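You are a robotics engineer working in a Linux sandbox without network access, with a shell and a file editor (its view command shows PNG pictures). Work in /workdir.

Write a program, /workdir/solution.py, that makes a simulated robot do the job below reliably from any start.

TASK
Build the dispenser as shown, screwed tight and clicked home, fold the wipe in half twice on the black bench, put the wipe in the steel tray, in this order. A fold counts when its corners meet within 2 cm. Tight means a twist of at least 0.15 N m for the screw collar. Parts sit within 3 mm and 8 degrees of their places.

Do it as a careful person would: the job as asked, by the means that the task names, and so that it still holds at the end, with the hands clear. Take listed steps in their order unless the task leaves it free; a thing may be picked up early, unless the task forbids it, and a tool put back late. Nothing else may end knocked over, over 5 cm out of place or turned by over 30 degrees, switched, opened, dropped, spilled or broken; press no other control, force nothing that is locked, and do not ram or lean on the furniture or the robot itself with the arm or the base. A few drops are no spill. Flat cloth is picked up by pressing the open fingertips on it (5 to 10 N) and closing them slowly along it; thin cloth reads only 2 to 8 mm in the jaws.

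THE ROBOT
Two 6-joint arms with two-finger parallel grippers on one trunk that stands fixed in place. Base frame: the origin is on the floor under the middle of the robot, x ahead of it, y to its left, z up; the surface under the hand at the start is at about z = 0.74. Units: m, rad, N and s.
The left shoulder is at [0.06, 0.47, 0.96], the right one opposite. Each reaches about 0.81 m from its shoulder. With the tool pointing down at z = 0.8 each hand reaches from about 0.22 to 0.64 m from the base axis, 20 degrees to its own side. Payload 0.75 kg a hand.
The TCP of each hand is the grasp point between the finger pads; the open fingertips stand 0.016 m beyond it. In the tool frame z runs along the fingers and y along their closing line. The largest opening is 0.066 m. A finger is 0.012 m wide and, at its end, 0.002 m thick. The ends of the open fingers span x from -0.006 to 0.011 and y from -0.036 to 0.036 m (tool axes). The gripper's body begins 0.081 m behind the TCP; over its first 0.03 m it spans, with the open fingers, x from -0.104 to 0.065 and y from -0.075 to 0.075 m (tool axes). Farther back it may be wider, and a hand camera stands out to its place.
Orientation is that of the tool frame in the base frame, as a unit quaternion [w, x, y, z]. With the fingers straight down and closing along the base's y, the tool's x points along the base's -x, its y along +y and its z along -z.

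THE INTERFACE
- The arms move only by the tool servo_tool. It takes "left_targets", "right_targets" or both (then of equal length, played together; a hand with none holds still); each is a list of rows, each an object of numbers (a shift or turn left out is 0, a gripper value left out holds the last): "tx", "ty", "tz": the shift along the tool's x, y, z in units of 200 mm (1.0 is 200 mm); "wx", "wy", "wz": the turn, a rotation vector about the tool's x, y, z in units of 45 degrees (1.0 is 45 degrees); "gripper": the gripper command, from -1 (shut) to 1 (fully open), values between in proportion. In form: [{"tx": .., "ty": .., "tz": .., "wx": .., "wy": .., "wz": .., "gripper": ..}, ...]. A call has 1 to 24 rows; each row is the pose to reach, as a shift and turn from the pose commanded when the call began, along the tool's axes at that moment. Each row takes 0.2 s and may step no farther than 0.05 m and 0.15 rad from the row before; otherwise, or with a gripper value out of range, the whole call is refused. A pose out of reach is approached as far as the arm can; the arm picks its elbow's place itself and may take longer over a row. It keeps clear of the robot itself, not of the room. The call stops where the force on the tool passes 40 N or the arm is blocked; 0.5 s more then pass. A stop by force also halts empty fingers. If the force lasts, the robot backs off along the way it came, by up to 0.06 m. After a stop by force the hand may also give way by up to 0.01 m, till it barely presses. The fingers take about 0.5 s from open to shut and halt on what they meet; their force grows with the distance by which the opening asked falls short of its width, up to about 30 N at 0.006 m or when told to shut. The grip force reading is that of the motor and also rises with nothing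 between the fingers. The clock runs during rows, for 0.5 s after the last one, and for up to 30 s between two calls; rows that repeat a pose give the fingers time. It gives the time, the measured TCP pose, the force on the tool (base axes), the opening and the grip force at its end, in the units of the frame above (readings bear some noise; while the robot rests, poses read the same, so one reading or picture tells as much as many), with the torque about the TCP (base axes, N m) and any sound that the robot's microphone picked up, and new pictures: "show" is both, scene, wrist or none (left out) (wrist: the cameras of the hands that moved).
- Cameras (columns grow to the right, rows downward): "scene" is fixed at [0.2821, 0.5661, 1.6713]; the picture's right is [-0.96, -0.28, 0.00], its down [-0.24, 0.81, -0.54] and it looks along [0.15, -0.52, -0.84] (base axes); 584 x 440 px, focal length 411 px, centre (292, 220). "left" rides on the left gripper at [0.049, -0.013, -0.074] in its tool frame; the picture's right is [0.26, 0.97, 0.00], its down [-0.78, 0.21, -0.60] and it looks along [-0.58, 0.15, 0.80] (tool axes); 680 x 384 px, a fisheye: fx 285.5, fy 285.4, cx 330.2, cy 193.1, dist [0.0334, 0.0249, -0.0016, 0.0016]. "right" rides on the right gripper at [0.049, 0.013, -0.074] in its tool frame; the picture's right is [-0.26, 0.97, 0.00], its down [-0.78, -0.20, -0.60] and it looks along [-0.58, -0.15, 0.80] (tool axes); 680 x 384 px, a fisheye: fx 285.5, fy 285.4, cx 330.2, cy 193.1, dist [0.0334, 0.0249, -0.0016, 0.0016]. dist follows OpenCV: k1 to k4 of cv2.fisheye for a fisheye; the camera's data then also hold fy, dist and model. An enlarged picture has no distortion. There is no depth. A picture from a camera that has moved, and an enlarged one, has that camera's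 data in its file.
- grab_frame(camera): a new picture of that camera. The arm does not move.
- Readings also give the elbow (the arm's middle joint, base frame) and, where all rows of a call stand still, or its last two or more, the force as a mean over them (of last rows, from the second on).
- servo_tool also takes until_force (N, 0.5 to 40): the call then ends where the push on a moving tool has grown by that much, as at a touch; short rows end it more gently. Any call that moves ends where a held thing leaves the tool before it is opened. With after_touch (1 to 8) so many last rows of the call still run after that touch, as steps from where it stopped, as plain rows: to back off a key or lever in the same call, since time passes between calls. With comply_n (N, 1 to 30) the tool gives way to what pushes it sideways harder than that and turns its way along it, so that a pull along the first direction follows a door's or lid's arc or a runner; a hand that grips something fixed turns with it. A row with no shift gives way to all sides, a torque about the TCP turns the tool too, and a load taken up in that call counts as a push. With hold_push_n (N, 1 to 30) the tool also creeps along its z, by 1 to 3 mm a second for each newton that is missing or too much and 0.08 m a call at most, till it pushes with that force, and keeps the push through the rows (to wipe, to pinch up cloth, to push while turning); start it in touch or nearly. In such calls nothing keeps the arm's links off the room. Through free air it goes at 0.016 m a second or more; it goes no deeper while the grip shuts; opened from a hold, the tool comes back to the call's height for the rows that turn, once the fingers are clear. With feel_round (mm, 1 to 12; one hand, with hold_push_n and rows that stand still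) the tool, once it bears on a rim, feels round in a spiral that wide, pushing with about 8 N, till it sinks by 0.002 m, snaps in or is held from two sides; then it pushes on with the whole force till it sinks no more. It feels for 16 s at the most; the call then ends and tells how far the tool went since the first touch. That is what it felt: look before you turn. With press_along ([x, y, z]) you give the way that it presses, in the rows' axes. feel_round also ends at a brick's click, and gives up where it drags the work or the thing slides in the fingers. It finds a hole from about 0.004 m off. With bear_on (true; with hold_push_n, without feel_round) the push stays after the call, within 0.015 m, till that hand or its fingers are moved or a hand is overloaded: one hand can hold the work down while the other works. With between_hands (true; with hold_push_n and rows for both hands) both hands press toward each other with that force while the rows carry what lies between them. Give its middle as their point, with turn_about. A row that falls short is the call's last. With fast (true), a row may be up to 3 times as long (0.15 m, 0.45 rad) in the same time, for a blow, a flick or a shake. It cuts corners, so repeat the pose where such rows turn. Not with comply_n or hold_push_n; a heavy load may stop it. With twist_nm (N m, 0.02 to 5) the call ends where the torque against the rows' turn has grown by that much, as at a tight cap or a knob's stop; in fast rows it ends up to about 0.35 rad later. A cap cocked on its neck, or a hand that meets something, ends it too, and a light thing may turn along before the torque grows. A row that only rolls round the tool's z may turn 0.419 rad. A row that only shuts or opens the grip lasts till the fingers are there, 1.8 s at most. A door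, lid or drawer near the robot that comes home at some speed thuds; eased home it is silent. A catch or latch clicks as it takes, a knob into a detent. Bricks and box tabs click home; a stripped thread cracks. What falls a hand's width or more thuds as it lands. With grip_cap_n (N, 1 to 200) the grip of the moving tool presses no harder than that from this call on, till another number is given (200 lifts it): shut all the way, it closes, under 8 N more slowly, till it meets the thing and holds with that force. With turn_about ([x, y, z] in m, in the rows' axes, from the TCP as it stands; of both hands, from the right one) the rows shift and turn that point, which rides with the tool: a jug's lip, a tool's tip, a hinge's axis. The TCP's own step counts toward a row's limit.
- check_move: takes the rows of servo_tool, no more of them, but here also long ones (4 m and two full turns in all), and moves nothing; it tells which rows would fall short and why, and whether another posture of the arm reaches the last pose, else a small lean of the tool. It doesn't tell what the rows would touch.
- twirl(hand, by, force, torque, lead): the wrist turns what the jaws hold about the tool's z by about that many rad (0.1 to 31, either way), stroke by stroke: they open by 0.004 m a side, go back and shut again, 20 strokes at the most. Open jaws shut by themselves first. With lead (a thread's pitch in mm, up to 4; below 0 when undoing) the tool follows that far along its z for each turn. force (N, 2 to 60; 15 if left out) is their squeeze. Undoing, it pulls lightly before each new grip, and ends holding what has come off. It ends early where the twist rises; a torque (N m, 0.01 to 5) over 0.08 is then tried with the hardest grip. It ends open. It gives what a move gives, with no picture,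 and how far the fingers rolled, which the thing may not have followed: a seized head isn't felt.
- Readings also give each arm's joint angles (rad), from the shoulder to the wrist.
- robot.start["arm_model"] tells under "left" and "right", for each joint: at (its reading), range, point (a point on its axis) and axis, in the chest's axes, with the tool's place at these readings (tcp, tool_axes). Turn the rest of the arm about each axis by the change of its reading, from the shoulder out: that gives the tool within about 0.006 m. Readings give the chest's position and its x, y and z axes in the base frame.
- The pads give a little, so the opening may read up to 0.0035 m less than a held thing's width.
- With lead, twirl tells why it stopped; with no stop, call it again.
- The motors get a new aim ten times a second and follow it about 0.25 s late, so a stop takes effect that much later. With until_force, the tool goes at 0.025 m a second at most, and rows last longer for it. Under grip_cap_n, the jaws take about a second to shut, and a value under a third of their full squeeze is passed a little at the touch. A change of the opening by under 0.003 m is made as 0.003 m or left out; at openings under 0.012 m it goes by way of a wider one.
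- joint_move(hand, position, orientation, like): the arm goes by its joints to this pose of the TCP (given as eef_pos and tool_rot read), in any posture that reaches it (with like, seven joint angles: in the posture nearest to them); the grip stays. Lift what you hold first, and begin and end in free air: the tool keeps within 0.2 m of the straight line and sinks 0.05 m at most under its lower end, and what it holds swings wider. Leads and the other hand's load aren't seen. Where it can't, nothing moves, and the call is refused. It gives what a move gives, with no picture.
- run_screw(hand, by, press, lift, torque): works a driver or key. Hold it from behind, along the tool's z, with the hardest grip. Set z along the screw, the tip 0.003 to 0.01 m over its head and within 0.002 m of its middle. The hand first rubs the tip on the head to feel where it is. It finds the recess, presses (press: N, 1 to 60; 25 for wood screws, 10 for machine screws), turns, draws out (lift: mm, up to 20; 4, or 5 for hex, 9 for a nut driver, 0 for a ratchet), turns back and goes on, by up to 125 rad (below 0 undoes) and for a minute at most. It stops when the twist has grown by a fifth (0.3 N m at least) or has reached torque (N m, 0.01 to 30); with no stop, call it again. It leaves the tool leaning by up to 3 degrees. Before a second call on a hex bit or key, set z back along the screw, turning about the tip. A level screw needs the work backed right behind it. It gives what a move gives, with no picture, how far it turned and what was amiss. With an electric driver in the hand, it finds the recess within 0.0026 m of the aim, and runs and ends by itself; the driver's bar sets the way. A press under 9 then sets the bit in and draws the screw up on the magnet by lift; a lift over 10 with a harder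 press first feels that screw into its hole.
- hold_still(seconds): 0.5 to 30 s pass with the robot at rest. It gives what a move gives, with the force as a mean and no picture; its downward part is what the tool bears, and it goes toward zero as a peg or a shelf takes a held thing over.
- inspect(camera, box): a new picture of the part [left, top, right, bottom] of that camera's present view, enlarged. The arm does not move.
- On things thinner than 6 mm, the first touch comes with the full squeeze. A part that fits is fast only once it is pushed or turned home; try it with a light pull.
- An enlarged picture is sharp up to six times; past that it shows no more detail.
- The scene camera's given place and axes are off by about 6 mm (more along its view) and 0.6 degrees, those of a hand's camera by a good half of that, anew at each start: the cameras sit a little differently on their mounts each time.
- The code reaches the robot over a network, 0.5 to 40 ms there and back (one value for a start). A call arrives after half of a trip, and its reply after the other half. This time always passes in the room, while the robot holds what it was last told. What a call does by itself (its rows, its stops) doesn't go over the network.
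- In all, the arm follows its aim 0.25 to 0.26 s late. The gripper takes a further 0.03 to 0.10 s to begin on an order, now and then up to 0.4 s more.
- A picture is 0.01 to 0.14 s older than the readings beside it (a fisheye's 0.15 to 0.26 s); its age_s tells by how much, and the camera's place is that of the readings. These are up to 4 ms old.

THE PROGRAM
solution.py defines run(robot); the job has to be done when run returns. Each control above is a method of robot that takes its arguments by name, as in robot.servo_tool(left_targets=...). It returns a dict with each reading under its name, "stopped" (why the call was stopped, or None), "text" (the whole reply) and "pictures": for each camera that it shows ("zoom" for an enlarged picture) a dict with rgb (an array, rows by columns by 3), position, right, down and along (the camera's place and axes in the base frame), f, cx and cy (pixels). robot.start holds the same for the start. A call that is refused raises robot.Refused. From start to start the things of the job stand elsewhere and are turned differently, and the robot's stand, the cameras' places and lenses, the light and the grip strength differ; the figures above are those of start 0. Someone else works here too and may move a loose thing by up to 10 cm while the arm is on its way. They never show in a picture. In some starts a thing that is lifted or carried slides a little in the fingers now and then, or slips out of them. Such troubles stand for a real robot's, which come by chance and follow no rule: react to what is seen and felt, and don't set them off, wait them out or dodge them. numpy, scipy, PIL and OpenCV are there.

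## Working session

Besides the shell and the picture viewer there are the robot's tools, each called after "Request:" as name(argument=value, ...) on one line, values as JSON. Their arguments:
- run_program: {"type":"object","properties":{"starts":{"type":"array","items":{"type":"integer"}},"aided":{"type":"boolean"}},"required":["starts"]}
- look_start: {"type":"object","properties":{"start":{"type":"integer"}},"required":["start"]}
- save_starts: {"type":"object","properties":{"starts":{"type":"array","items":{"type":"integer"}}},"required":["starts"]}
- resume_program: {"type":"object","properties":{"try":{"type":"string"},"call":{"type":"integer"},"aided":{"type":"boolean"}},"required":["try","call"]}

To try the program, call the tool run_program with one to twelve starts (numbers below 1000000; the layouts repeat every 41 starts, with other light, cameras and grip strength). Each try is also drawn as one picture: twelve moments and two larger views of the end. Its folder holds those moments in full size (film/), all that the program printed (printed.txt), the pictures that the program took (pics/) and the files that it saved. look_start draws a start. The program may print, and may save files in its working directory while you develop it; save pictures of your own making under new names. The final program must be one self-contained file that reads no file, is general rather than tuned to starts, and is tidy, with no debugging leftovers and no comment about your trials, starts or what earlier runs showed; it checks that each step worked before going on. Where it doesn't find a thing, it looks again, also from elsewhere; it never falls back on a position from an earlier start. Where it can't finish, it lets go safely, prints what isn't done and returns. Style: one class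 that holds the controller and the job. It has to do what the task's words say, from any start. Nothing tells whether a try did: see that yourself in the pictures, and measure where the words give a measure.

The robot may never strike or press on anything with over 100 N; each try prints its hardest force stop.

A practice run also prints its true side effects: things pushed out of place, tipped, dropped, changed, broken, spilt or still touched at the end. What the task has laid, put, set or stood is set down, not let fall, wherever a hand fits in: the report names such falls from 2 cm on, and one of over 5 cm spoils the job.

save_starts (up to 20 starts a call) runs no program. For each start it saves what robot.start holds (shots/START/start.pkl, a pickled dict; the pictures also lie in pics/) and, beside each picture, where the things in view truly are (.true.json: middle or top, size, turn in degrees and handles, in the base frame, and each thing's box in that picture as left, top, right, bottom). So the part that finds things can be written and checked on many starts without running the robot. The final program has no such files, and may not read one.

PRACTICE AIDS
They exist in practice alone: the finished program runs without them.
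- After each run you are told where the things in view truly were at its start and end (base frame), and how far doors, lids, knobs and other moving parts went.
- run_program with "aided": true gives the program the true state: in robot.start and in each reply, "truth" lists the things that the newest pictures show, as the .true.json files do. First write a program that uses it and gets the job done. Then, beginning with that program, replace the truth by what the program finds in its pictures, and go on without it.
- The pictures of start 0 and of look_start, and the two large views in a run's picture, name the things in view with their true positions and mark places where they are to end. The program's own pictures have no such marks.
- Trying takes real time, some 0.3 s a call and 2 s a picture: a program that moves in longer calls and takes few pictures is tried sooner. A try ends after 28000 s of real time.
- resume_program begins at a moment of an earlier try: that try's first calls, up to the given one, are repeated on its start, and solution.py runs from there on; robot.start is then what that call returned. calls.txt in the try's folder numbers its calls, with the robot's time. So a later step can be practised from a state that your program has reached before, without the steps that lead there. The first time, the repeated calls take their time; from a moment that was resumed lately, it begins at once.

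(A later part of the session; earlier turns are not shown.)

```bash
cd /workdir && cat src/70_wipe.py
```

```text
    # ------------------------------------------------------------------ seeing the wipe

    @staticmethod
    def paleness(view, colours):
        """How much brighter and bluer than the bench in a view these colours are: about 1 for the wipe."""
        pixels = view.rgb[::4, ::4].reshape(-1, 3)
        share = pixels[:, 1] / np.percentile(pixels[:, 1], 98)
        ratios = np.log((colours + 5) / (np.median(pixels[np.abs(share - 0.48) < 0.17], axis=0) + 5))
        red, green, blue = np.moveaxis(ratios, -1, 0)
        return np.maximum(green, 0.1 * green) + 1.4 * np.maximum(green + blue - 2 * red, 0)

    def cloth(self, views, centre, reach, cell):
        """Points of the largest pale patch on the bench within reach of a centre, and points seen to be bare."""
        counts = np.full(2, 4 * int(reach / cell / 2))
        origin = centre[:2] - (counts - 1) * cell / 2
        points = np.dstack([origin + np.moveaxis(np.indices(counts), 0, 2) * cell, np.full(counts, BENCH)])
        votes = 0
        for view in views:
            image, weight = self.chart(view, origin, cell, counts, BENCH + 0.003)
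            votes += weight * np.sign(self.paleness(view, cv2.GaussianBlur(image, (0, 0), 0.8)) - 0.5)
        free = (self.room_at(points) > 0) & (np.abs(apply(inverse(self.places['tray'].pose), points)).max(2) > 0.112)
        patches, _ = ndimage.label(ndimage.binary_opening((votes > 0) & free))
        return points[patches == np.bincount(patches.ravel(), minlength=2)[1:].argmax() + 1], points[votes < 0]

    def find_wipe(self):
        """Look down on the wipe and renew the places of its corners."""
        arm, centre = self.right, self.wipe.mean(0)
        way = azimuth(centre - arm.shoulder)
        spot = arm.shoulder + heading(way) * np.clip(norm((centre - arm.shoulder)[:2]) - 0.12, 0.3, 0.45)
        self.park(self.left)
        views = self.tour(arm, [(*spot[:2], 0.97, way + yaw, lean, way) for yaw, lean in ((0.6, 0), (0, -0.35), (-0.6, 0))])
        points, _ = self.cloth(views, centre, 0.32, 0.002)
        self.show_cloth('wipe', views, centre, 0.32, 0.002, points)  # dev
        first = self.bisector(self.corner(self.wipe, 0, 1)) + np.pi
        first += wrap(np.radians(cv2.minAreaRect(points[:, :2].astype(np.float32))[2] + 45) - first, np.pi / 2)
        step = -np.sign(np.linalg.det(self.corner(self.wipe, 0, 1))) * np.pi / 2
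        self.wipe = np.array([self.apex(points, heading(first + i * step)) for i in range(4)])

    @staticmethod
    def apex(points, outward):
        """Where the two edges meet that bound the points at a right-angled corner."""
        sides = [heading(azimuth(outward) + way * np.pi / 4) for way in (-1, 1)]
        near = points[points @ outward > (points @ outward).max() - 0.018]
        return Z * BENCH + sum(side * np.percentile(near @ side, 99) for side in sides)

    def find_corner(self, arm, corner, reach):
        """How far from its supposed place the hand's camera shows a corner of the wipe, or None if it doesn't."""
        view, point = self.look(arm), corner[:3, 3]
        points, bare = self.cloth([view], point, reach + 0.025, 0.001)
        self.show_cloth('corner', [view], point, reach + 0.025, 0.001, points)  # dev
        if len(points) < 300:
            return None
        apex = self.apex(points, -heading(self.bisector(corner)))
        return apex - point if np.sum(norm(bare - apex) < 0.015) > 300 and norm(apex - point) < reach else None

    # ------------------------------------------------------------------ planning for the wipe

    @staticmethod
    def corner(outline, index, other):
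        """The frame of a corner of an outline: its y runs along the edge to the other corner, its x along the second."""
        edges = unit(outline[[(2 * index - other) % 4, other % 4]] - outline[index])
        return pose(outline[index], np.vstack([edges, Z]).T)

    @staticmethod
    def crease(outline):
        """The frame at the middle of the side between an outline's last two corners; its x points inward."""
        along = unit(outline[3] - outline[2])
        inward = np.cross(along, Z) * np.sign(np.cross(along, Z) @ (outline[0] - outline[2]))
        return pose(outline[2:].mean(0), turn(Z * azimuth(inward)))

    @staticmethod
    def bisector(corner):
        return azimuth(corner[:, 0] + corner[:, 1])

    @staticmethod
    def tiptoe(point, yaw, leans):
        """Tool poses with the fingertips at a point; a lean is a level vector, as long as the fingers lean that way."""
        T = np.zeros((*np.shape(leans)[:-1], 4, 4)) + np.eye(4)
        T[..., :3, :3] = Rotation.from_rotvec(np.cross(leans, Z)).as_matrix() @ downward(yaw)
        return shifted(T, point - T[..., :3, :3] @ TIP + Z * 0.005 * np.abs(T[..., 2, :1]))

    def map_room(self):
        """Note for each cell over the bench how far it is from the nearest thing."""
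        tops, rim = np.full(MAP_SIZE[:2], -1), apply(self.places['tray'].pose, resample(FORMS['tray'].lines[0], CELL)[0])
        cells = np.clip(np.round((np.vstack([self.obstacles('tray'), rim]) - MAP_ORIGIN) / CELL).astype(int), 0, MAP_SIZE - 1)
        np.maximum.at(tops, tuple(cells[:, :2].T), cells[:, 2])
        self.room = ndimage.distance_transform_edt(ndimage.grey_closing(tops, 5)[..., None] < np.arange(MAP_SIZE[2])) * CELL

    def room_at(self, points):
        cells = np.clip(((points - MAP_ORIGIN) / CELL + 0.5).astype(int), 0, MAP_SIZE - 1)
        return self.room[cells[..., 0], cells[..., 1], cells[..., 2]]

    def stance(self, arm, corner, gap, spots, yaw, leans, costs):
        """The cheapest of these leans with which the fingertips can stand at spots in a corner's frame.

        The hand keeps within gap of the corner on the side of the other hand.
        """
        for point in apply(corner, spots):
            T = self.tiptoe(point, yaw, leans)
            q, strain = self.joints(arm, T), self.strain(arm, T)
            costs = costs + strain ** 2 + 100 * (strain > 0.95) * strain + 100 * (np.abs(q[:, 5] - q[:, 0] + yaw) > np.pi)
            chosen = costs < costs.min() + 50
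            T, q, leans, costs = T[chosen], q[chosen], leans[chosen], costs[chosen]
            hand = HAND_PROBES[:, :3] @ T[:, :3, :3].transpose(0, 2, 1) + T[:, None, :3, 3]
            pitch = q[:, 1:3].sum(1, keepdims=True)
            forearm = (T[:, :3, 3] - arm.lengths[2] * T[:, :3, 2]
                       - np.arange(0, 0.25, 0.04)[:, None, None] * (heading(q[:, 0]) * np.sin(pitch) + Z * np.cos(pitch)))
            room = np.minimum((self.room_at(hand) - HAND_PROBES[:, 3]).min(1), self.room_at(forearm).min(0) - 0.05)
            room = np.minimum(room, gap - ((hand - corner[:3, 3]) @ corner[:3, 1]).max(1))
            floor = (hand[..., 2] - HAND_PROBES[:, 3]).min(1) - BENCH + 0.012
            lack = np.maximum(0, -np.minimum(room, floor))
            costs = costs + 0.5 * np.exp(-np.maximum(room, 0) / 0.01) + 100 * (lack > 0) + 1e4 * lack
        best = costs.argmin()
        return Record(arm=arm, point=apply(corner, spots[0]), yaw=yaw, lean=leans[best], cost=costs[best])

    def pinching(self, route):
        """The stance for pinching the wipe at the start of a route, with both fingertips down."""
        source, style, options = route.source, route.style, []
        spots, wanted = np.add(style.bite, [(0, 0, 0), style.slide]), source[:3, :3] @ style.lean
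        for skew in (-0.2, 0, 0.2):
            leans = np.outer(np.arange(-20, 21) * 0.05, heading(route.yaw + skew))
            options.append(self.stance(route.arm, source, style.gap, spots, route.yaw + skew, leans,
                                       style.care * norm(leans - wanted) ** 2 + 12 * skew ** 2))
        return min(options, key=lambda option: option.cost)

    def passing(self, route, stop):
        """The stance at a stop of a hand's route."""
        target, (*spot, swivel, along, across, care) = route.target, stop
        yaw = route.yaw + route.turn + swivel * np.sign(np.linalg.det(target))
        leans = (LEANS + [along, across, 0]) @ target[:3, :3].T
        return self.stance(route.arm, target, route.style.gap, [spot], yaw, leans, care * norm(LEANS) ** 2)

    def watching(self, route, stop):
        """A stance at this stop from which the hand's camera shows the bench round the route's target."""
        here, options = self.tool(route.arm), []
        view, spots = self.imagine(route.arm, here), apply(route.target, lathe((0, 15), (0, 40))[::6])
        for change in np.mgrid[-2:3, -1:2, -1:2].reshape(3, -1).T * 0.3:
            stance = self.passing(route, np.add(stop, [0, 0, 0, *change, 0]))
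            seen = self.in_sight(view, apply(here @ inverse(self.tiptoe(stance.point, stance.yaw, stance.lean)), spots))
            stance.cost += change @ change + 5 * np.mean(~seen)
            options.append(stance)
        return min(options, key=lambda option: option.cost)

    def plan_route(self, arm, source, target, style, limit):
        """How a hand, either way round, can bring a part of the wipe from source to target at a cost under the limit."""
        best, way = Record(cost=np.inf), azimuth(source[:3, 3] - arm.shoulder)
        for yaw in way + wrap(azimuth(source[:3, :3] @ style.facing) - way + np.array([0, np.pi])):
            route = Record(arm=arm, source=source, target=target, style=style, yaw=yaw, cost=0,
                           turn=wrap(azimuth(target[:, 1]) - azimuth(source[:, 1])))
            for stop in (style.close[-1], None, *style.lay[::2]):
                if route.cost < min(limit, best.cost):
                    route.cost += (self.passing(route, stop) if stop else self.pinching(route)).cost
            if route.cost < min(limit, best.cost):
                best = route
        return best

    def plan_routes(self, before, after, sources, targets, style, limit):
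        """How both hands can bring two corners of one outline to two corners of another."""
        plan = Record(cost=0, routes=[])
        for arm, way in zip(self.arms, (1, -1)):
            plan.routes.append(self.plan_route(arm, self.corner(before, *sources[::way]), self.corner(after, *targets[::way]),
                                               style, limit - plan.cost))
            plan.cost += plan.routes[-1].cost
        return plan

    def spare_room(self, outline):
        """How far the wipe would lie from the things on the bench and from its front edge."""
        rim = resample(outline, 0.015)[0]
        return min(self.room_at(rim).min(), outline[:, 0].min() - self.places['nest'].pose[0, 3] + NEST_SETBACK)

    def plan_laying(self, outline, limit=100):
        """How to draw the folded wipe by its second crease over the near rim of the tray and into its middle."""
        tray, source = self.places['tray'].pose, self.crease(outline)
        way = np.pi / 2 + wrap(azimuth(tray[:, 0]), np.pi / 2)
        target = pose(tray[:3, 3] - heading(way) * HALVED[2, 0] / 2, turn(Z * way))
        tail = apply(inverse(target), apply(source, X * 0.1))
        cost = 2 * angle_between(source, target) ** 2 + 100 * tail[1] ** 2
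        route = self.plan_route(self.right, source, target, TRAY_LAYING, limit - cost)
        return Record(cost=cost + route.cost, routes=[route])

    def plan_second_fold(self, outline, limit=100):
        """How to turn one end of the halved wipe over onto the other; corners 0 and 1 are those of its open side."""
        best = Record(cost=np.inf)
        for end in ([0, 3], [1, 2]):
            sources = sorted(end, key=lambda i: -outline[i, 1])
            targets = [i ^ 1 for i in sources]
            after = outline + unit(outline[sources[0]] - outline[targets[0]]) * SECOND_FOLD.haul
            after[sources] = (after[sources] + after[targets]) / 2
            room = self.spare_room(after)
            if room > 0.008:
                result = after[sorted(targets) + end[::-1]]
                cost = 0.02 / room + self.plan_laying(result, limit).cost
                plan = self.plan_routes(outline, after, sources, targets, SECOND_FOLD, min(limit, best.cost) - cost)
                if plan.cost < np.inf:
                    best = Record(cost=plan.cost + cost, routes=plan.routes, result=result)
        return best

    def plan_first_fold(self, outline):
        """How to lift the open wipe by one side, lay half of it down and bring that side back onto the other."""
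        best, places = Record(cost=100), []
        for x, y, yaw in np.mgrid[0.22:0.62:0.02, -0.24:0.2:0.02, -np.pi:np.pi:np.pi / 12].reshape(3, -1).T:
            after = apply(pose((x, y, BENCH), turn(Z * yaw)), HALVED)
            room = self.spare_room(after)
            if room > 0.015:
                places.append((0.04 / room, after))
        for cost, after in sorted(places, key=lambda place: norm(place[1].mean(0)[:2] - [0.45, 0]))[:500]:
            cost += self.plan_second_fold(after, best.cost - cost).cost
            for i in range(4):
                sources, targets = ([i, (i + 1) % 4], [0, 1]) if outline[i, 1] > outline[(i + 1) % 4, 1] else ([(i + 1) % 4, i], [1, 0])
                change = wrap(azimuth(after[1] - after[0]) - azimuth(outline[(i + 1) % 4] - outline[i]))
                if abs(change) < 2.0 and cost < best.cost:
                    plan = self.plan_routes(outline, after, sources, targets, FIRST_FOLD, best.cost - cost)
                    if plan.cost + cost < best.cost:
                        best = Record(cost=plan.cost + cost, routes=plan.routes, result=after)
        return best

    # ------------------------------------------------------------------ handling the wipe

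    @staticmethod
    def displaced(stance, shift):
        return Record(**{**vars(stance), 'point': stance.point + shift})

    def touch_down(self, arm, goal):
        """Set the open fingertips on the bench and bear on them."""
        self.move(arm, shifted(goal, Z * 0.012), speed=0.01, relax=True)
        self.settle(arm, shifted(goal, Z * 0.012), TIP, 0.0015)
        self.move(arm, shifted(goal, -Z * 0.001), speed=0.005, free=False, steady=True)
        for _ in range(4):
            before = self.tool(arm)
            self.press(arm, TIP, 4)
            self.note('touch', arm.name, offset(goal, before, TIP)[:3], offset(goal, self.tool(arm), TIP)[:3], 'roll', self.tool(arm)[2, 1], arm.force)  # dev
            if offset(before, self.tool(arm), TIP)[2] > -0.0012:
                break

    def gather(self, routes):
        """Shut the jaws slowly along the bench, giving way inward as the corners rise between them."""
        starts = [self.tool(route.arm) for route in routes]
        for _ in range(4):
            widths, moves = np.r_[np.arange(0, max(route.arm.width for route in routes), 0.005)[::-1], 0, 0], []
            for route, start in zip(routes, starts):
                arm, slide = route.arm, route.source[:3, :3] @ route.style.slide
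                openings = np.minimum(widths, arm.width)
                path = [self.joints(arm, shifted(start, slide * (1 - opening / route.style.opening))) for opening in openings]
                moves.append((arm, path + self.loading(arm, TIP, 3), openings))
            if not self.drive(moves, free=False, steady=True, grip_cap_n=200)['stopped']:
                break

    def carry(self, stops, speed=0.016):
        """Move the hands together through the stops, each a list of stances."""
        arms, rows = [stance.arm for stance in stops[0]], []
        for pairs in [list(zip(before, after)) for before, after in zip(stops, stops[1:])]:
            steps = max(max(norm(b.point - a.point) / speed, (abs(b.yaw - a.yaw) + norm(b.lean - a.lean)) / 0.1) for a, b in pairs)
            rows += [[self.joints(a.arm, self.tiptoe(a.point + s * (b.point - a.point), a.yaw + s * (b.yaw - a.yaw),
                                                     a.lean + s * (b.lean - a.lean))) for a, b in pairs] for s in self.eased(steps)]
        paths = np.swapaxes(rows, 0, 1)
        for _ in range(4):
            if not self.drive([(arm, path, None) for arm, path in zip(arms, paths)], free=False)['stopped']:
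                return
            paths = paths[:, sum(norm(path - arm.q) for arm, path in zip(arms, paths)).argmin():]
        raise Mishap('a hand is blocked')

    def follow(self, routes, stops, speed=0.02, watch=False):
        """Move the hands on through these stops of their routes; with watch their cameras end on the targets."""
        stances = [[(self.watching if watch and stop is stops[-1] else self.passing)(route, stop) for route in routes] for stop in stops]
        self.note('stances', *[[(round(s.cost, 1), round(np.degrees(s.yaw)), *(np.linalg.solve(r.target[:3, :3], s.lean)[:2] * 100).round().astype(int).tolist()) for r, s in zip(routes, both)] for both in stances])  # dev
        self.carry([[route.stance for route in routes]] + stances, speed)
        for route, stance in zip(routes, stances[-1]):
            route.stance = stance

    def straddle(self, route):
        """Set a hand's fingertips on either side of what it is to pinch."""
        arm, stance = route.arm, self.pinching(route)
        self.travel(arm, self.tiptoe(stance.point + Z * 0.035, stance.yaw, stance.lean), route.style.opening)
        miss = None if route.style is TRAY_LAYING else self.find_corner(arm, route.source, 0.04)
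        if miss is not None:
            route.source = shifted(route.source, miss)
        stance = route.stance = self.pinching(route)
        self.note('stance', arm.name, stance.point, 'yaw', np.degrees(stance.yaw), 'lean', stance.lean @ heading(self.bisector(route.source)), 'cost', stance.cost, 'seen', miss)  # dev
        self.touch_down(arm, self.tiptoe(stance.point, stance.yaw, stance.lean))

    def pinch(self, routes):
        """Take hold of the wipe where the routes begin and lift it a little."""
        for _ in range(4):
            for route in routes:
                self.straddle(route)
            self.probe('wipe', 'set')  # dev
            self.gather(routes)
            self.probe('wipe', 'shut')  # dev
            down = [self.displaced(route.stance, apply(self.tool(route.arm), TIP) - route.stance.point) for route in routes]
            for route, stance in zip(routes, down):
                route.stance = self.displaced(stance, route.source[:3, :3] @ [0.005, 0, 0.035])
            self.carry([down, [route.stance for route in routes]], 0.012)
            for route in routes:
                self.anchor(route.arm)
            self.probe('wipe', 'held', [route.arm for route in routes])  # dev
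            routes = [route for route in routes if route.arm.width < 0.0006]
            if not routes:
                return
        raise Mishap("the wipe can't be pinched")

    def release(self, routes):
        """Open the jaws no more than the cloth needs and draw the fingers out of it."""
        self.call('servo_tool', **{route.arm.name + '_targets': [{'gripper': self.grip_value(route.style.slack)}] * 3 for route in routes})
        self.probe('wipe', 'open', [routes[0].arm])  # dev
        self.carry([[route.stance for route in routes],
                    [self.displaced(route.stance, Z * 0.015 - self.tool(route.arm)[:3, 2] * 0.035) for route in routes]], 0.01)
        self.probe('wipe', 'laid', [route.arm for route in routes])  # dev

    def aim_at_corners(self, routes, reach):
        """Look where the corners lie that the held ones are to meet."""
        misses = np.array([self.seen(route, self.find_corner(route.arm, route.target, reach)) for route in routes])
        along = unit(sum(route.target[:3, 0] for route in routes))
        ahead = np.outer(misses @ along, along)
        for route, shift in zip(routes, ahead + (misses - ahead).mean(0)):
            route.target = shifted(route.target, shift)

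    def fold(self, plan):
        routes, style = plan.routes, plan.routes[0].style
        self.routes = routes  # dev
        self.pinch(routes)
        self.follow(routes, style.lay, watch=True)
        self.probe('wipe', 'crease')  # dev
        self.aim_at_corners(routes, 0.07)
        self.follow(routes, style.close[:-2], watch=True)
        self.probe('wipe', 'mid')  # dev
        self.aim_at_corners(routes, 0.03)
        self.follow(routes, style.close[-2:], 0.012)
        self.probe('wipe', 'down', self.arms)  # dev
        self.release(routes)
        self.wipe = plan.result

    def lay_in_tray(self, plan):
        routes, style = plan.routes, plan.routes[0].style
        self.routes = routes  # dev
        self.pinch(routes)
        self.follow(routes, style.lay, 0.014)
        self.probe('wipe', 'mid')  # dev
        self.follow(routes, style.close, 0.014)
        self.probe('wipe', 'down')  # dev
        self.release(routes)

    def show_cloth(self, *words): pass  # dev
```

```bash
cd /workdir && cat src/00_head.py src/05_shapes.py src/06_parts.py src/10_class.py
```

```text
"""Build the alcohol dispenser, fold the wipe twice and lay it in the steel tray.

Poses are 4 x 4 matrices in the base frame; units are m, rad and N.
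"""
from types import SimpleNamespace as Record

import cv2
import numpy as np
from scipy import ndimage
from scipy.spatial import ConvexHull, cKDTree
from scipy.spatial.transform import Rotation

X, Y, Z = np.eye(3)
BENCH = 0.74                # height of the bench top
FINGERTIP = 0.016           # how far the fingertips stand beyond the TCP
OPENING = 0.066             # largest opening of the jaws
PARTS_AREA = (0.50, 0.27), (0.31, 0.37)     # middle and half sizes of where things are looked for
WIPE_AREA = (0.48, -0.08), (0.20, 0.28)
TRAY_AREA = (0.48, -0.38), (0.20, 0.24)
LEAFLET_AREA = (0.82, 0.15), (0.16, 0.30)
STATIONS = {    # where the hands look from: x, y, z, yaw, lean and the azimuth of the lean
    'left': [(0.36, 0.24, 0.98, 0.0, 0.2, 3.1), (0.42, 0.12, 0.97, 0.9, 0.3, -1.6), (0.52, 0.32, 0.96, 1.3, 0.35, -0.3),
             (0.55, 0.46, 0.97, 0.1, 0.2, 3.1), (0.34, 0.50, 0.97, -0.4, 0.35, 2.8), (0.33, 0.35, 0.96, -1.6, 0.25, 1.6),
             (0.56, 0.33, 0.95, -2.1, 0.35, 0.3), (0.47, 0.13, 0.98, -0.6, 0.1, -0.6), (0.44, 0.38, 0.98, 0.0, 0.1, 3.1)],
    'right': [(0.42, -0.35, 0.98, -0.9, 0.2, 2.2), (0.42, -0.42, 0.98, 0.6, 0.25, -2.2),
              (0.52, -0.22, 0.97, 1.7, 0.3, -0.5), (0.36, -0.12, 1.0, 1.2, 0.25, -2.4),
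              (0.40, -0.06, 1.0, 0.0, 0.15, 2.5), (0.50, -0.05, 0.96, -1.2, 0.35, 1.2)]}
ROW_KEYS = ('tx', 'ty', 'tz', 'wx', 'wy', 'wz')


def unit(v):
    v = np.asarray(v, float)
    return v / np.maximum(np.linalg.norm(v, axis=-1, keepdims=True), 1e-12)


def norm(v):
    return np.linalg.norm(v, axis=-1)


def wrap(angle, period=2 * np.pi):
    return (angle + period / 2) % period - period / 2


def heading(angle):
    return np.stack([np.cos(angle), np.sin(angle), 0.0 * angle], axis=-1)


def azimuth(v):
    return np.arctan2(v[..., 1], v[..., 0])


def turn(vector):
    """Rotation matrix of a rotation vector."""
    return cv2.Rodrigues(np.asarray(vector, float))[0]


def turn_vector(matrix):
    return Rotation.from_matrix(matrix).as_rotvec()


def angle_between(A, B):
    return np.arccos(np.clip((np.sum(A[:3, :3] * B[:3, :3]) - 1) / 2, -1, 1))


def pose(position=(0, 0, 0), rotation=np.eye(3)):
    T = np.eye(4)
    T[:3, :3], T[:3, 3] = rotation, position
    return T


def inverse(T):
    return pose(-T[:3, :3].T @ T[:3, 3], T[:3, :3].T)


def apply(T, points):
    return np.asarray(points) @ T[:3, :3].T + T[:3, 3]


def shifted(T, shift):
    moved = T.copy()
    moved[..., :3, 3] += shift
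    return moved


def turned(T, vector, centre=None):
    """The pose turned by a rotation vector (base axes) about a point, by default its own origin."""
    centre = T[:3, 3] if centre is None else centre
    R = turn(vector)
    return pose(centre + R @ (T[:3, 3] - centre), R @ T[:3, :3])


def offset(A, B, point=(0, 0, 0)):
    """How far a point that rides with a pose shifts, and how far the pose turns, from A to B."""
    return np.r_[apply(B, point) - apply(A, point), turn_vector(B[:3, :3] @ A[:3, :3].T)]


def swing(a, b):
    """Shortest rotation vector that takes direction a to direction b."""
    axis = np.cross(a, b)
    return unit(axis) * np.arctan2(norm(axis), np.dot(a, b))


def downward(yaw, lean=0.0, toward=0.0):
    """Tool axes with the fingers down, turned by yaw, the fingers then leant toward an azimuth."""
    return turn(np.cross(heading(toward), Z) * lean) @ turn(Z * yaw) @ np.diag([-1.0, 1.0, -1.0])


def ring(z, radius, half=(0, 0), centre=(0, 0), count=48):
    """A circle at height z, or a rectangle with corners of that radius; given in mm."""
    angles = (np.arange(count) + 0.5) * 2 * np.pi / count
    spokes = np.c_[np.cos(angles), np.sin(angles)]
    return np.c_[spokes * radius + np.sign(spokes) * half + centre, np.full(count, z)] / 1000


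def lathe(*profile, half=(0, 0)):
    """Vertices of a convex body from (z, radius) pairs in mm."""
    return np.vstack([ring(z, radius, half) for z, radius in profile])


def block(xs, ys, zs):
    return np.array([[x, y, z] for x in xs for y in ys for z in zs]) / 1000


def faces(vertices):
    return np.unique(ConvexHull(vertices).equations.round(6), axis=0)


def surface_points(vertices, spacing):
    """Points spread over a convex body."""
    points = []
    for a, b, c in vertices[ConvexHull(vertices).simplices]:
        count = int(max(norm(b - a), norm(c - a)) / spacing) + 1
        points += [a + ((b - a) * i + (c - a) * k) / count for i in range(count + 1) for k in range(count + 1 - i)]
    return np.array(points)[np.unique(np.round(np.array(points) / spacing), axis=0, return_index=True)[1]]


def shape(bodies, lines=(), sunk=(), mouth=None, middle=0.0, hue=None, marks=(), blur=1.2, sides=0,
          rest=np.eye(4)):
    """Convex bodies, the edges drawn on them, and edges seen only through a round mouth (z, radius).

    marks are loops inside which it is brighter or more coloured (1) or darker (-1), true to within blur.
    rest is its pose on a level surface; it then looks the same from so many sides (0: from all).
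    """
    corners, middle = np.vstack([*bodies, *lines]), Z * middle / 1000
    size = norm(corners - middle).max()
    skin = np.vstack([surface_points(body, max(0.004, size / 14)) for body in bodies] or lines)
    return Record(bodies=bodies, faces=[faces(body) for body in bodies], lines=list(lines), sunk=list(sunk),
                  mouth=mouth, middle=middle, hue=hue, marks=marks, blur=blur / 1000, sides=sides, rest=rest,
                  corners=corners, size=size, skin=skin)


def depth_in(form, T, point):
    """How deep a point lies inside a shape at this pose; below zero it is outside."""
    local = np.r_[apply(inverse(T), point), 1]
    return max((-(planes @ local).max() for planes in form.faces), default=-1.0)


def pierces(planes, points, eye, skin=0.00015, behind=0.0):
    """Which lines of sight, from the eye to the points and so far behind them, pass through a convex body."""
    way = eye - points
    height = points @ planes[:, :3].T + planes[:, 3] + skin
    slope = way @ planes[:, :3].T
    cut = -height / np.where(np.abs(slope) < 1e-12, 1e-12, slope)
    enter = np.maximum(np.where(slope <= -1e-12, cut, -np.inf).max(1), -behind / norm(way))
    leave = np.minimum(np.where(slope > -1e-12, cut, np.inf).min(1), 1.0)
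    return enter < leave


def resample(loop, spacing):
    """Evenly spaced points and tangents along a closed polygon."""
    steps = np.roll(loop, -1, axis=0) - loop
    ends = np.cumsum(norm(steps))
    count = max(8, int(ends[-1] / spacing))
    along = (np.arange(count) + 0.5) * ends[-1] / count
    i = np.searchsorted(ends, along)
    tangents = unit(steps[i])
    return loop[i] + steps[i] - tangents * (ends[i] - along)[:, None], tangents
def square(z, half):
    return ring(z, 0, (half, half), count=4)


def labels(half_width, distance, heights):
    """Outlines of the bands of a label on each of four walls."""
    return [np.array([[distance, -half_width, low], [distance, half_width, low], [distance, half_width, high],
                      [distance, -half_width, high]]) / 1000 @ turn(Z * wall * np.pi / 2).T
            for wall in range(4) for low, high in zip(heights, heights[1:])]


FORMS = {
    'bottle': shape([np.vstack([lathe((0, 1.9), (2, 3.85), (67.3, 3.85), (69.3, 2.35), half=(22.2, 22.2)),
                                ring(72, 15.1)]), lathe((72, 15.1), (85, 15.2), (85.9, 14.7))],
                    [ring(85.9, 9)] + labels(20.1, 26.15, (27.6, 53.3, 59.8)), middle=43, hue=(34, 14), sides=4,
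                    marks=[(square(62, 27), 1)], blur=4),
    'pump': shape([lathe((-72.4, 2.8), (-30.2, 2.8)), lathe((-30.2, 2.8), (-24.1, 7.6), (0, 7.6)),
                   lathe((0, 14.5), (2.1, 14.5)), lathe((2.1, 6.2), (33.2, 6.2), (33.7, 5.7)),
                   lathe((33.7, 3.2), (40, 3.2), (40.5, 2.7))], middle=-16, sides=1,
                  rest=pose(Z * 0.0143, turn(Y * np.radians(80.9))),
                  marks=[(ring(7, 0, (21, 2.8), (-50, 0), 4), 1), (ring(13, 0, (13, 7.6), (-14, 0), 4), 1),
                         (ring(13, 0, (2, 14), (1, 0), 4), 1), (ring(18, 0, (16, 4), (20, 0), 4), 1)]),
    'stem': shape([lathe((33.7, 3.2), (39.3, 3.2), (40.5, 2))], [ring(40.5, 2), ring(39.3, 3.2), ring(33.7, 5.45)],
                  middle=36),
    'collar': shape([lathe((0, 20.9), (10.8, 20.9), (13.1, 20.6), (13.8, 20.3))], [ring(13.7, 20.4), ring(13.8, 7.35)],
                    middle=7, hue=(0, 16), marks=[(ring(10, 21), 1)], blur=3),
    'sleeve': shape([lathe((0, 10.5), (0.6, 11.15), (24.5, 11.15), (25.1, 10.55))],
                    [ring(25.1, 10.55), ring(25.1, 7.4), ring(24.5, 6.8)], [ring(0.6, 6.8)], mouth=(0.0245, 0.0065),
                    middle=12.5, hue=(152, 25), marks=[(ring(16, 12), 1)], blur=3),
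    'dish': shape([lathe((0, 7), (8.5, 22.8), (20, 23.55))],
                  [ring(20, 23.55), ring(20, 22.2)], [ring(13.5, 17)], mouth=(0.02, 0.0217), middle=14,
                  marks=[(ring(20, 23.5), 1)]),
    'cover': shape([lathe((0, 27.2), (12.2, 27.2), (13.95, 26.45), (14.7, 24.7))], middle=7.5, hue=(214, 20),
                   marks=[(ring(10, 27.5), 1)], blur=3),
    'nest': shape([block((-32, 32), (-46.2, 46.2), (0, 1.6)), block((-32.1, 32.1), (-32.1, 32.1), (1.6, 21.5))],
                  [square(21.5, 32.1), square(21.5, 28)], middle=15, sides=2,
                  marks=[(square(21.5, 32), 1), (ring(1.6, 0, (32, 46), count=4), 1)]),
    'stand': shape([lathe((0, 28), (4.8, 28)), lathe((4.8, 14), (78.9, 14))],
                   [ring(4.8, 28), ring(78.9, 14), ring(78.9, 9.1)], middle=40,
                   marks=[(ring(4.8, 28), 1), (ring(78.9, 14), 1), (ring(78.9, 9.1), -1)]),
    'tray': shape([lathe((0, 6), (22, 10), half=(100, 100))], [ring(22, 10, (100, 100))], middle=11, sides=4,
                  marks=[(ring(22, 10, (100, 100)), 1)], blur=4),
    'leaflet': shape([np.vstack([block((-96, 96), (-210, 210), (0,)), block((-2, 2), (-210, 210), (265,))])],
                     middle=100, sides=2, marks=[(ring(0, 0, (96, 210), count=4), 1)], blur=5),
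    'wipe': shape([block((-152, 152), (-152, 152), (0, 1))], hue=(195, 30), sides=4, marks=[(square(1, 152), 1)],
                  blur=12),
    'corner': shape([], [np.array([[0, 0, 1], [22, 0, 1], [0, 0, 1], [0, 22, 1]]) / 1000], middle=1, sides=1,
                    marks=[(np.array([[0, 0, 1], [30, 0, 1], [0, 30, 1]]) / 1000, 1.6)], blur=1.5),
}

# The hand in its tool frame; the finger is the one on the side of +y, with the jaws shut.
FINGER = [np.vstack([block((-1, 9), (0, 2), (16,)), block((-27, 20), (6, 25), (-50,))]),
          block((-28, 28), (6, 27), (-78, -47))]
PALM = [block((-22, 22), (-78, 78), (-108, -75)), block((15, 66), (-26, 26), (-97, -68)),
        block((-117, -20), (-27, 27), (-142, -94)), block((-42, 42), (-42, 42), (-250, -85))]
PAD = np.array([0.0035, 0, 0.012])       # middle of the gripping ends of the fingers
HUB = np.array([0, 0, 0.012])            # the point between them that stays put when the wrist rolls
TIP = np.array([0.004, 0, FINGERTIP])    # middle of the fingertips
FINGER_FACES, PALM_FACES = [faces(body) for body in FINGER], [faces(body) for body in PALM]
FINGER_SKIN, PALM_SKIN = [np.vstack([surface_points(body, 0.014) for body in bodies]) for bodies in (FINGER, PALM)]
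ROBOT_STAND = surface_points(block((120, 185), (-620, 620), (740, 835)), 0.02)

# Where a part may be gripped: height on its axis and width there. It is fitted with the first of these grips.
GRIPS = {'bottle': [(0.078, 0.029)], 'pump': [(0.019, 0.012), (-0.014, 0.0145), (-0.040, 0.005)],
         'collar': [(0.007, 0.040)], 'sleeve': [(0.014, 0.021)], 'dish': [(0.014, 0.046)], 'cover': [(0.007, 0.053)]}

# The dispenser from the bottom up. A part is aimed at onto, to within play, and ends seat above that one's origin. So
# far above the seat it clears the work (clear) and may catch on an edge (rim). A push fit is pressed at its floor.
STEPS = {
    'bottle': Record(onto='nest', play=0.003, seat=0.004, clear=0.0175, rim=0.0175, floor=None),
    'pump': Record(onto='bottle', play=0.006, seat=0.086, clear=0.0725, rim=0.0725, floor=None),
    'collar': Record(onto='stem', play=0.0018, seat=-0.003, clear=0.0435, rim=0.025, floor=None),
    'sleeve': Record(onto='stem', play=0.0016, seat=0.005, clear=0.0355, rim=0.0287, floor=None),
    'dish': Record(onto='stem', play=0.0015, seat=0.0337, clear=0.0068, rim=0.0068, floor=0.0135),
    'cover': Record(onto='dish', play=0.002, seat=0.0137, clear=0.0063, rim=0.0063, floor=0.0147),
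}
AWKWARD = 5.0                   # a part whose grasp costs more than this is first moved to a better spot
LEAD = 0.003 / (2 * np.pi)      # how far the collar sinks for each radian
COLLAR_HOME = -0.009            # its height over the pump's origin when it is right down
NEST_SETBACK = 0.207            # how far behind the bench's front edge the nest is bolted down
SIDE = 0.303                    # of the open wipe
HALVED = np.array([[0, 1, 0], [0, -1, 0], [1, -1, 0], [1, 1, 0]]) * [0.145, SIDE / 2, 0]
LEANS = np.array([(x, y, 0) for x in np.arange(-8, 9) * 0.15 for y in np.arange(-8, 9) * 0.15 if np.hypot(x, y) < 1.25])
CELL = 0.005                    # of the map of the room over the bench
MAP_ORIGIN, MAP_SIZE = np.array([0.05, -0.65, BENCH]), np.array([180, 260, 70])
HAND_PROBES = np.vstack([np.c_[points, np.full(len(points), margin)] for points, margin in
                         [(surface_points(body, 0.026), 0.018) for body in PALM]
                         + [((surface_points(body, 0.02) + Y * OPENING / 2) * [1, side, 1], 0.004)
                            for body in FINGER for side in (1, -1)]])

# How a hand handles a corner of the wipe. Each stop is given from the corner that it is to meet: the fingertips' place
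# (along the wipe's side, across toward the other hand, up), their swivel, their lean (along, across) and how much
# that lean matters.
FIRST_FOLD = Record(
    gap=SIDE / 2, facing=(1, 1, 0), opening=0.052, bite=(0.011, 0.011, 0), slide=(0.011, 0.011, 0), lean=(0, 0, 0), care=2,
    slack=0.016, lay=[(-0.03, 0.01, 0.29, 0.8, 0, 0, 1), (0.04, 0.01, 0.22, 0.8, 0, 0, 1), (0.15, 0.01, 0.125, 0.8, 0, 0, 1)],
    close=[(0.08, 0.01, 0.09, 0.5, 0, 0, 1), (0.035, 0.011, 0.05, 0.1, 0, 0, 1), (0.008, 0.012, 0.014, 0, 0, 0, 2)])
SECOND_FOLD = Record(
    gap=0.0725, facing=(1, 1, 0), opening=OPENING, bite=(0.01, 0.01, 0), slide=(0.012, 0.012, 0), lean=(0.6, 0.6, 0), care=3,
    haul=0.1, slack=0.016, lay=[(0.2, 0.014, 0.115, 0.3, -0.4, 0.7, 2)],
    close=[(0.13, 0.014, 0.12, 0.7, 0, 0.7, 1), (0.08, 0.014, 0.095, 1.0, 0.3, 0.7, 1),
           (0.04, 0.014, 0.055, 1.2, 0.5, 0.6, 1), (0.022, 0.014, 0.022, 1.3, 0.6, 0.6, 3)])
TRAY_LAYING = Record(
    gap=np.inf, facing=(0, 1, 0), opening=0.046, bite=(0.005, 0, 0), slide=(0.023, 0, 0), lean=(0, 0, 0), care=2,
    slack=0.02, lay=[(0.21, 0, 0.06, 0, 0, 0, 1), (0.13, 0, 0.06, 0, 0, 0, 1)],
    close=[(0.06, 0, 0.04, 0, 0, 0, 1), (0.02, 0, 0.014, 0, 0, 0, 2)])


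# What may be wrong with an arm's readings, as standard deviations: joint zeros, place of the shoulder,
# place and turn of the camera on the hand.
ARM_ERRORS = np.array([0.012, 0.008, 0.008, 0.05, 0.04, 0.055] + [0.007] * 3 + [0.004] * 3 + [0.006] * 3)
STIFFNESS = np.array([43, 265, 227, 10, 37, 10.4])     # of the joints, N m per rad


class Unfinished(Exception):
    """A step of the job can't be done."""


class Mishap(Exception):
    """Something has gone wrong that another attempt may put right."""


class DispenserJob:
    """The controller and the job."""

    def __init__(self, robot):
        self.robot = robot
        self.left, self.right = self.arms = [self.describe_arm(name) for name in ('left', 'right')]
        self.places = {}        # where each thing that isn't in a hand stands
        self.sightings = []     # what the cameras have seen of these places
        self.missing = {}       # where things that have gone astray were last
        self.built = []         # the parts that are in their places
        self.ground = None      # outline of the part of the bench where they stood
        self.sounds = ''        # what the microphone has picked up during the present step

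    @staticmethod
    def given_pose(picture):
        axes = np.array([picture['right'], picture['down'], picture['along']]).T
        return pose(picture['position'], Rotation.from_matrix(axes).as_matrix())
```

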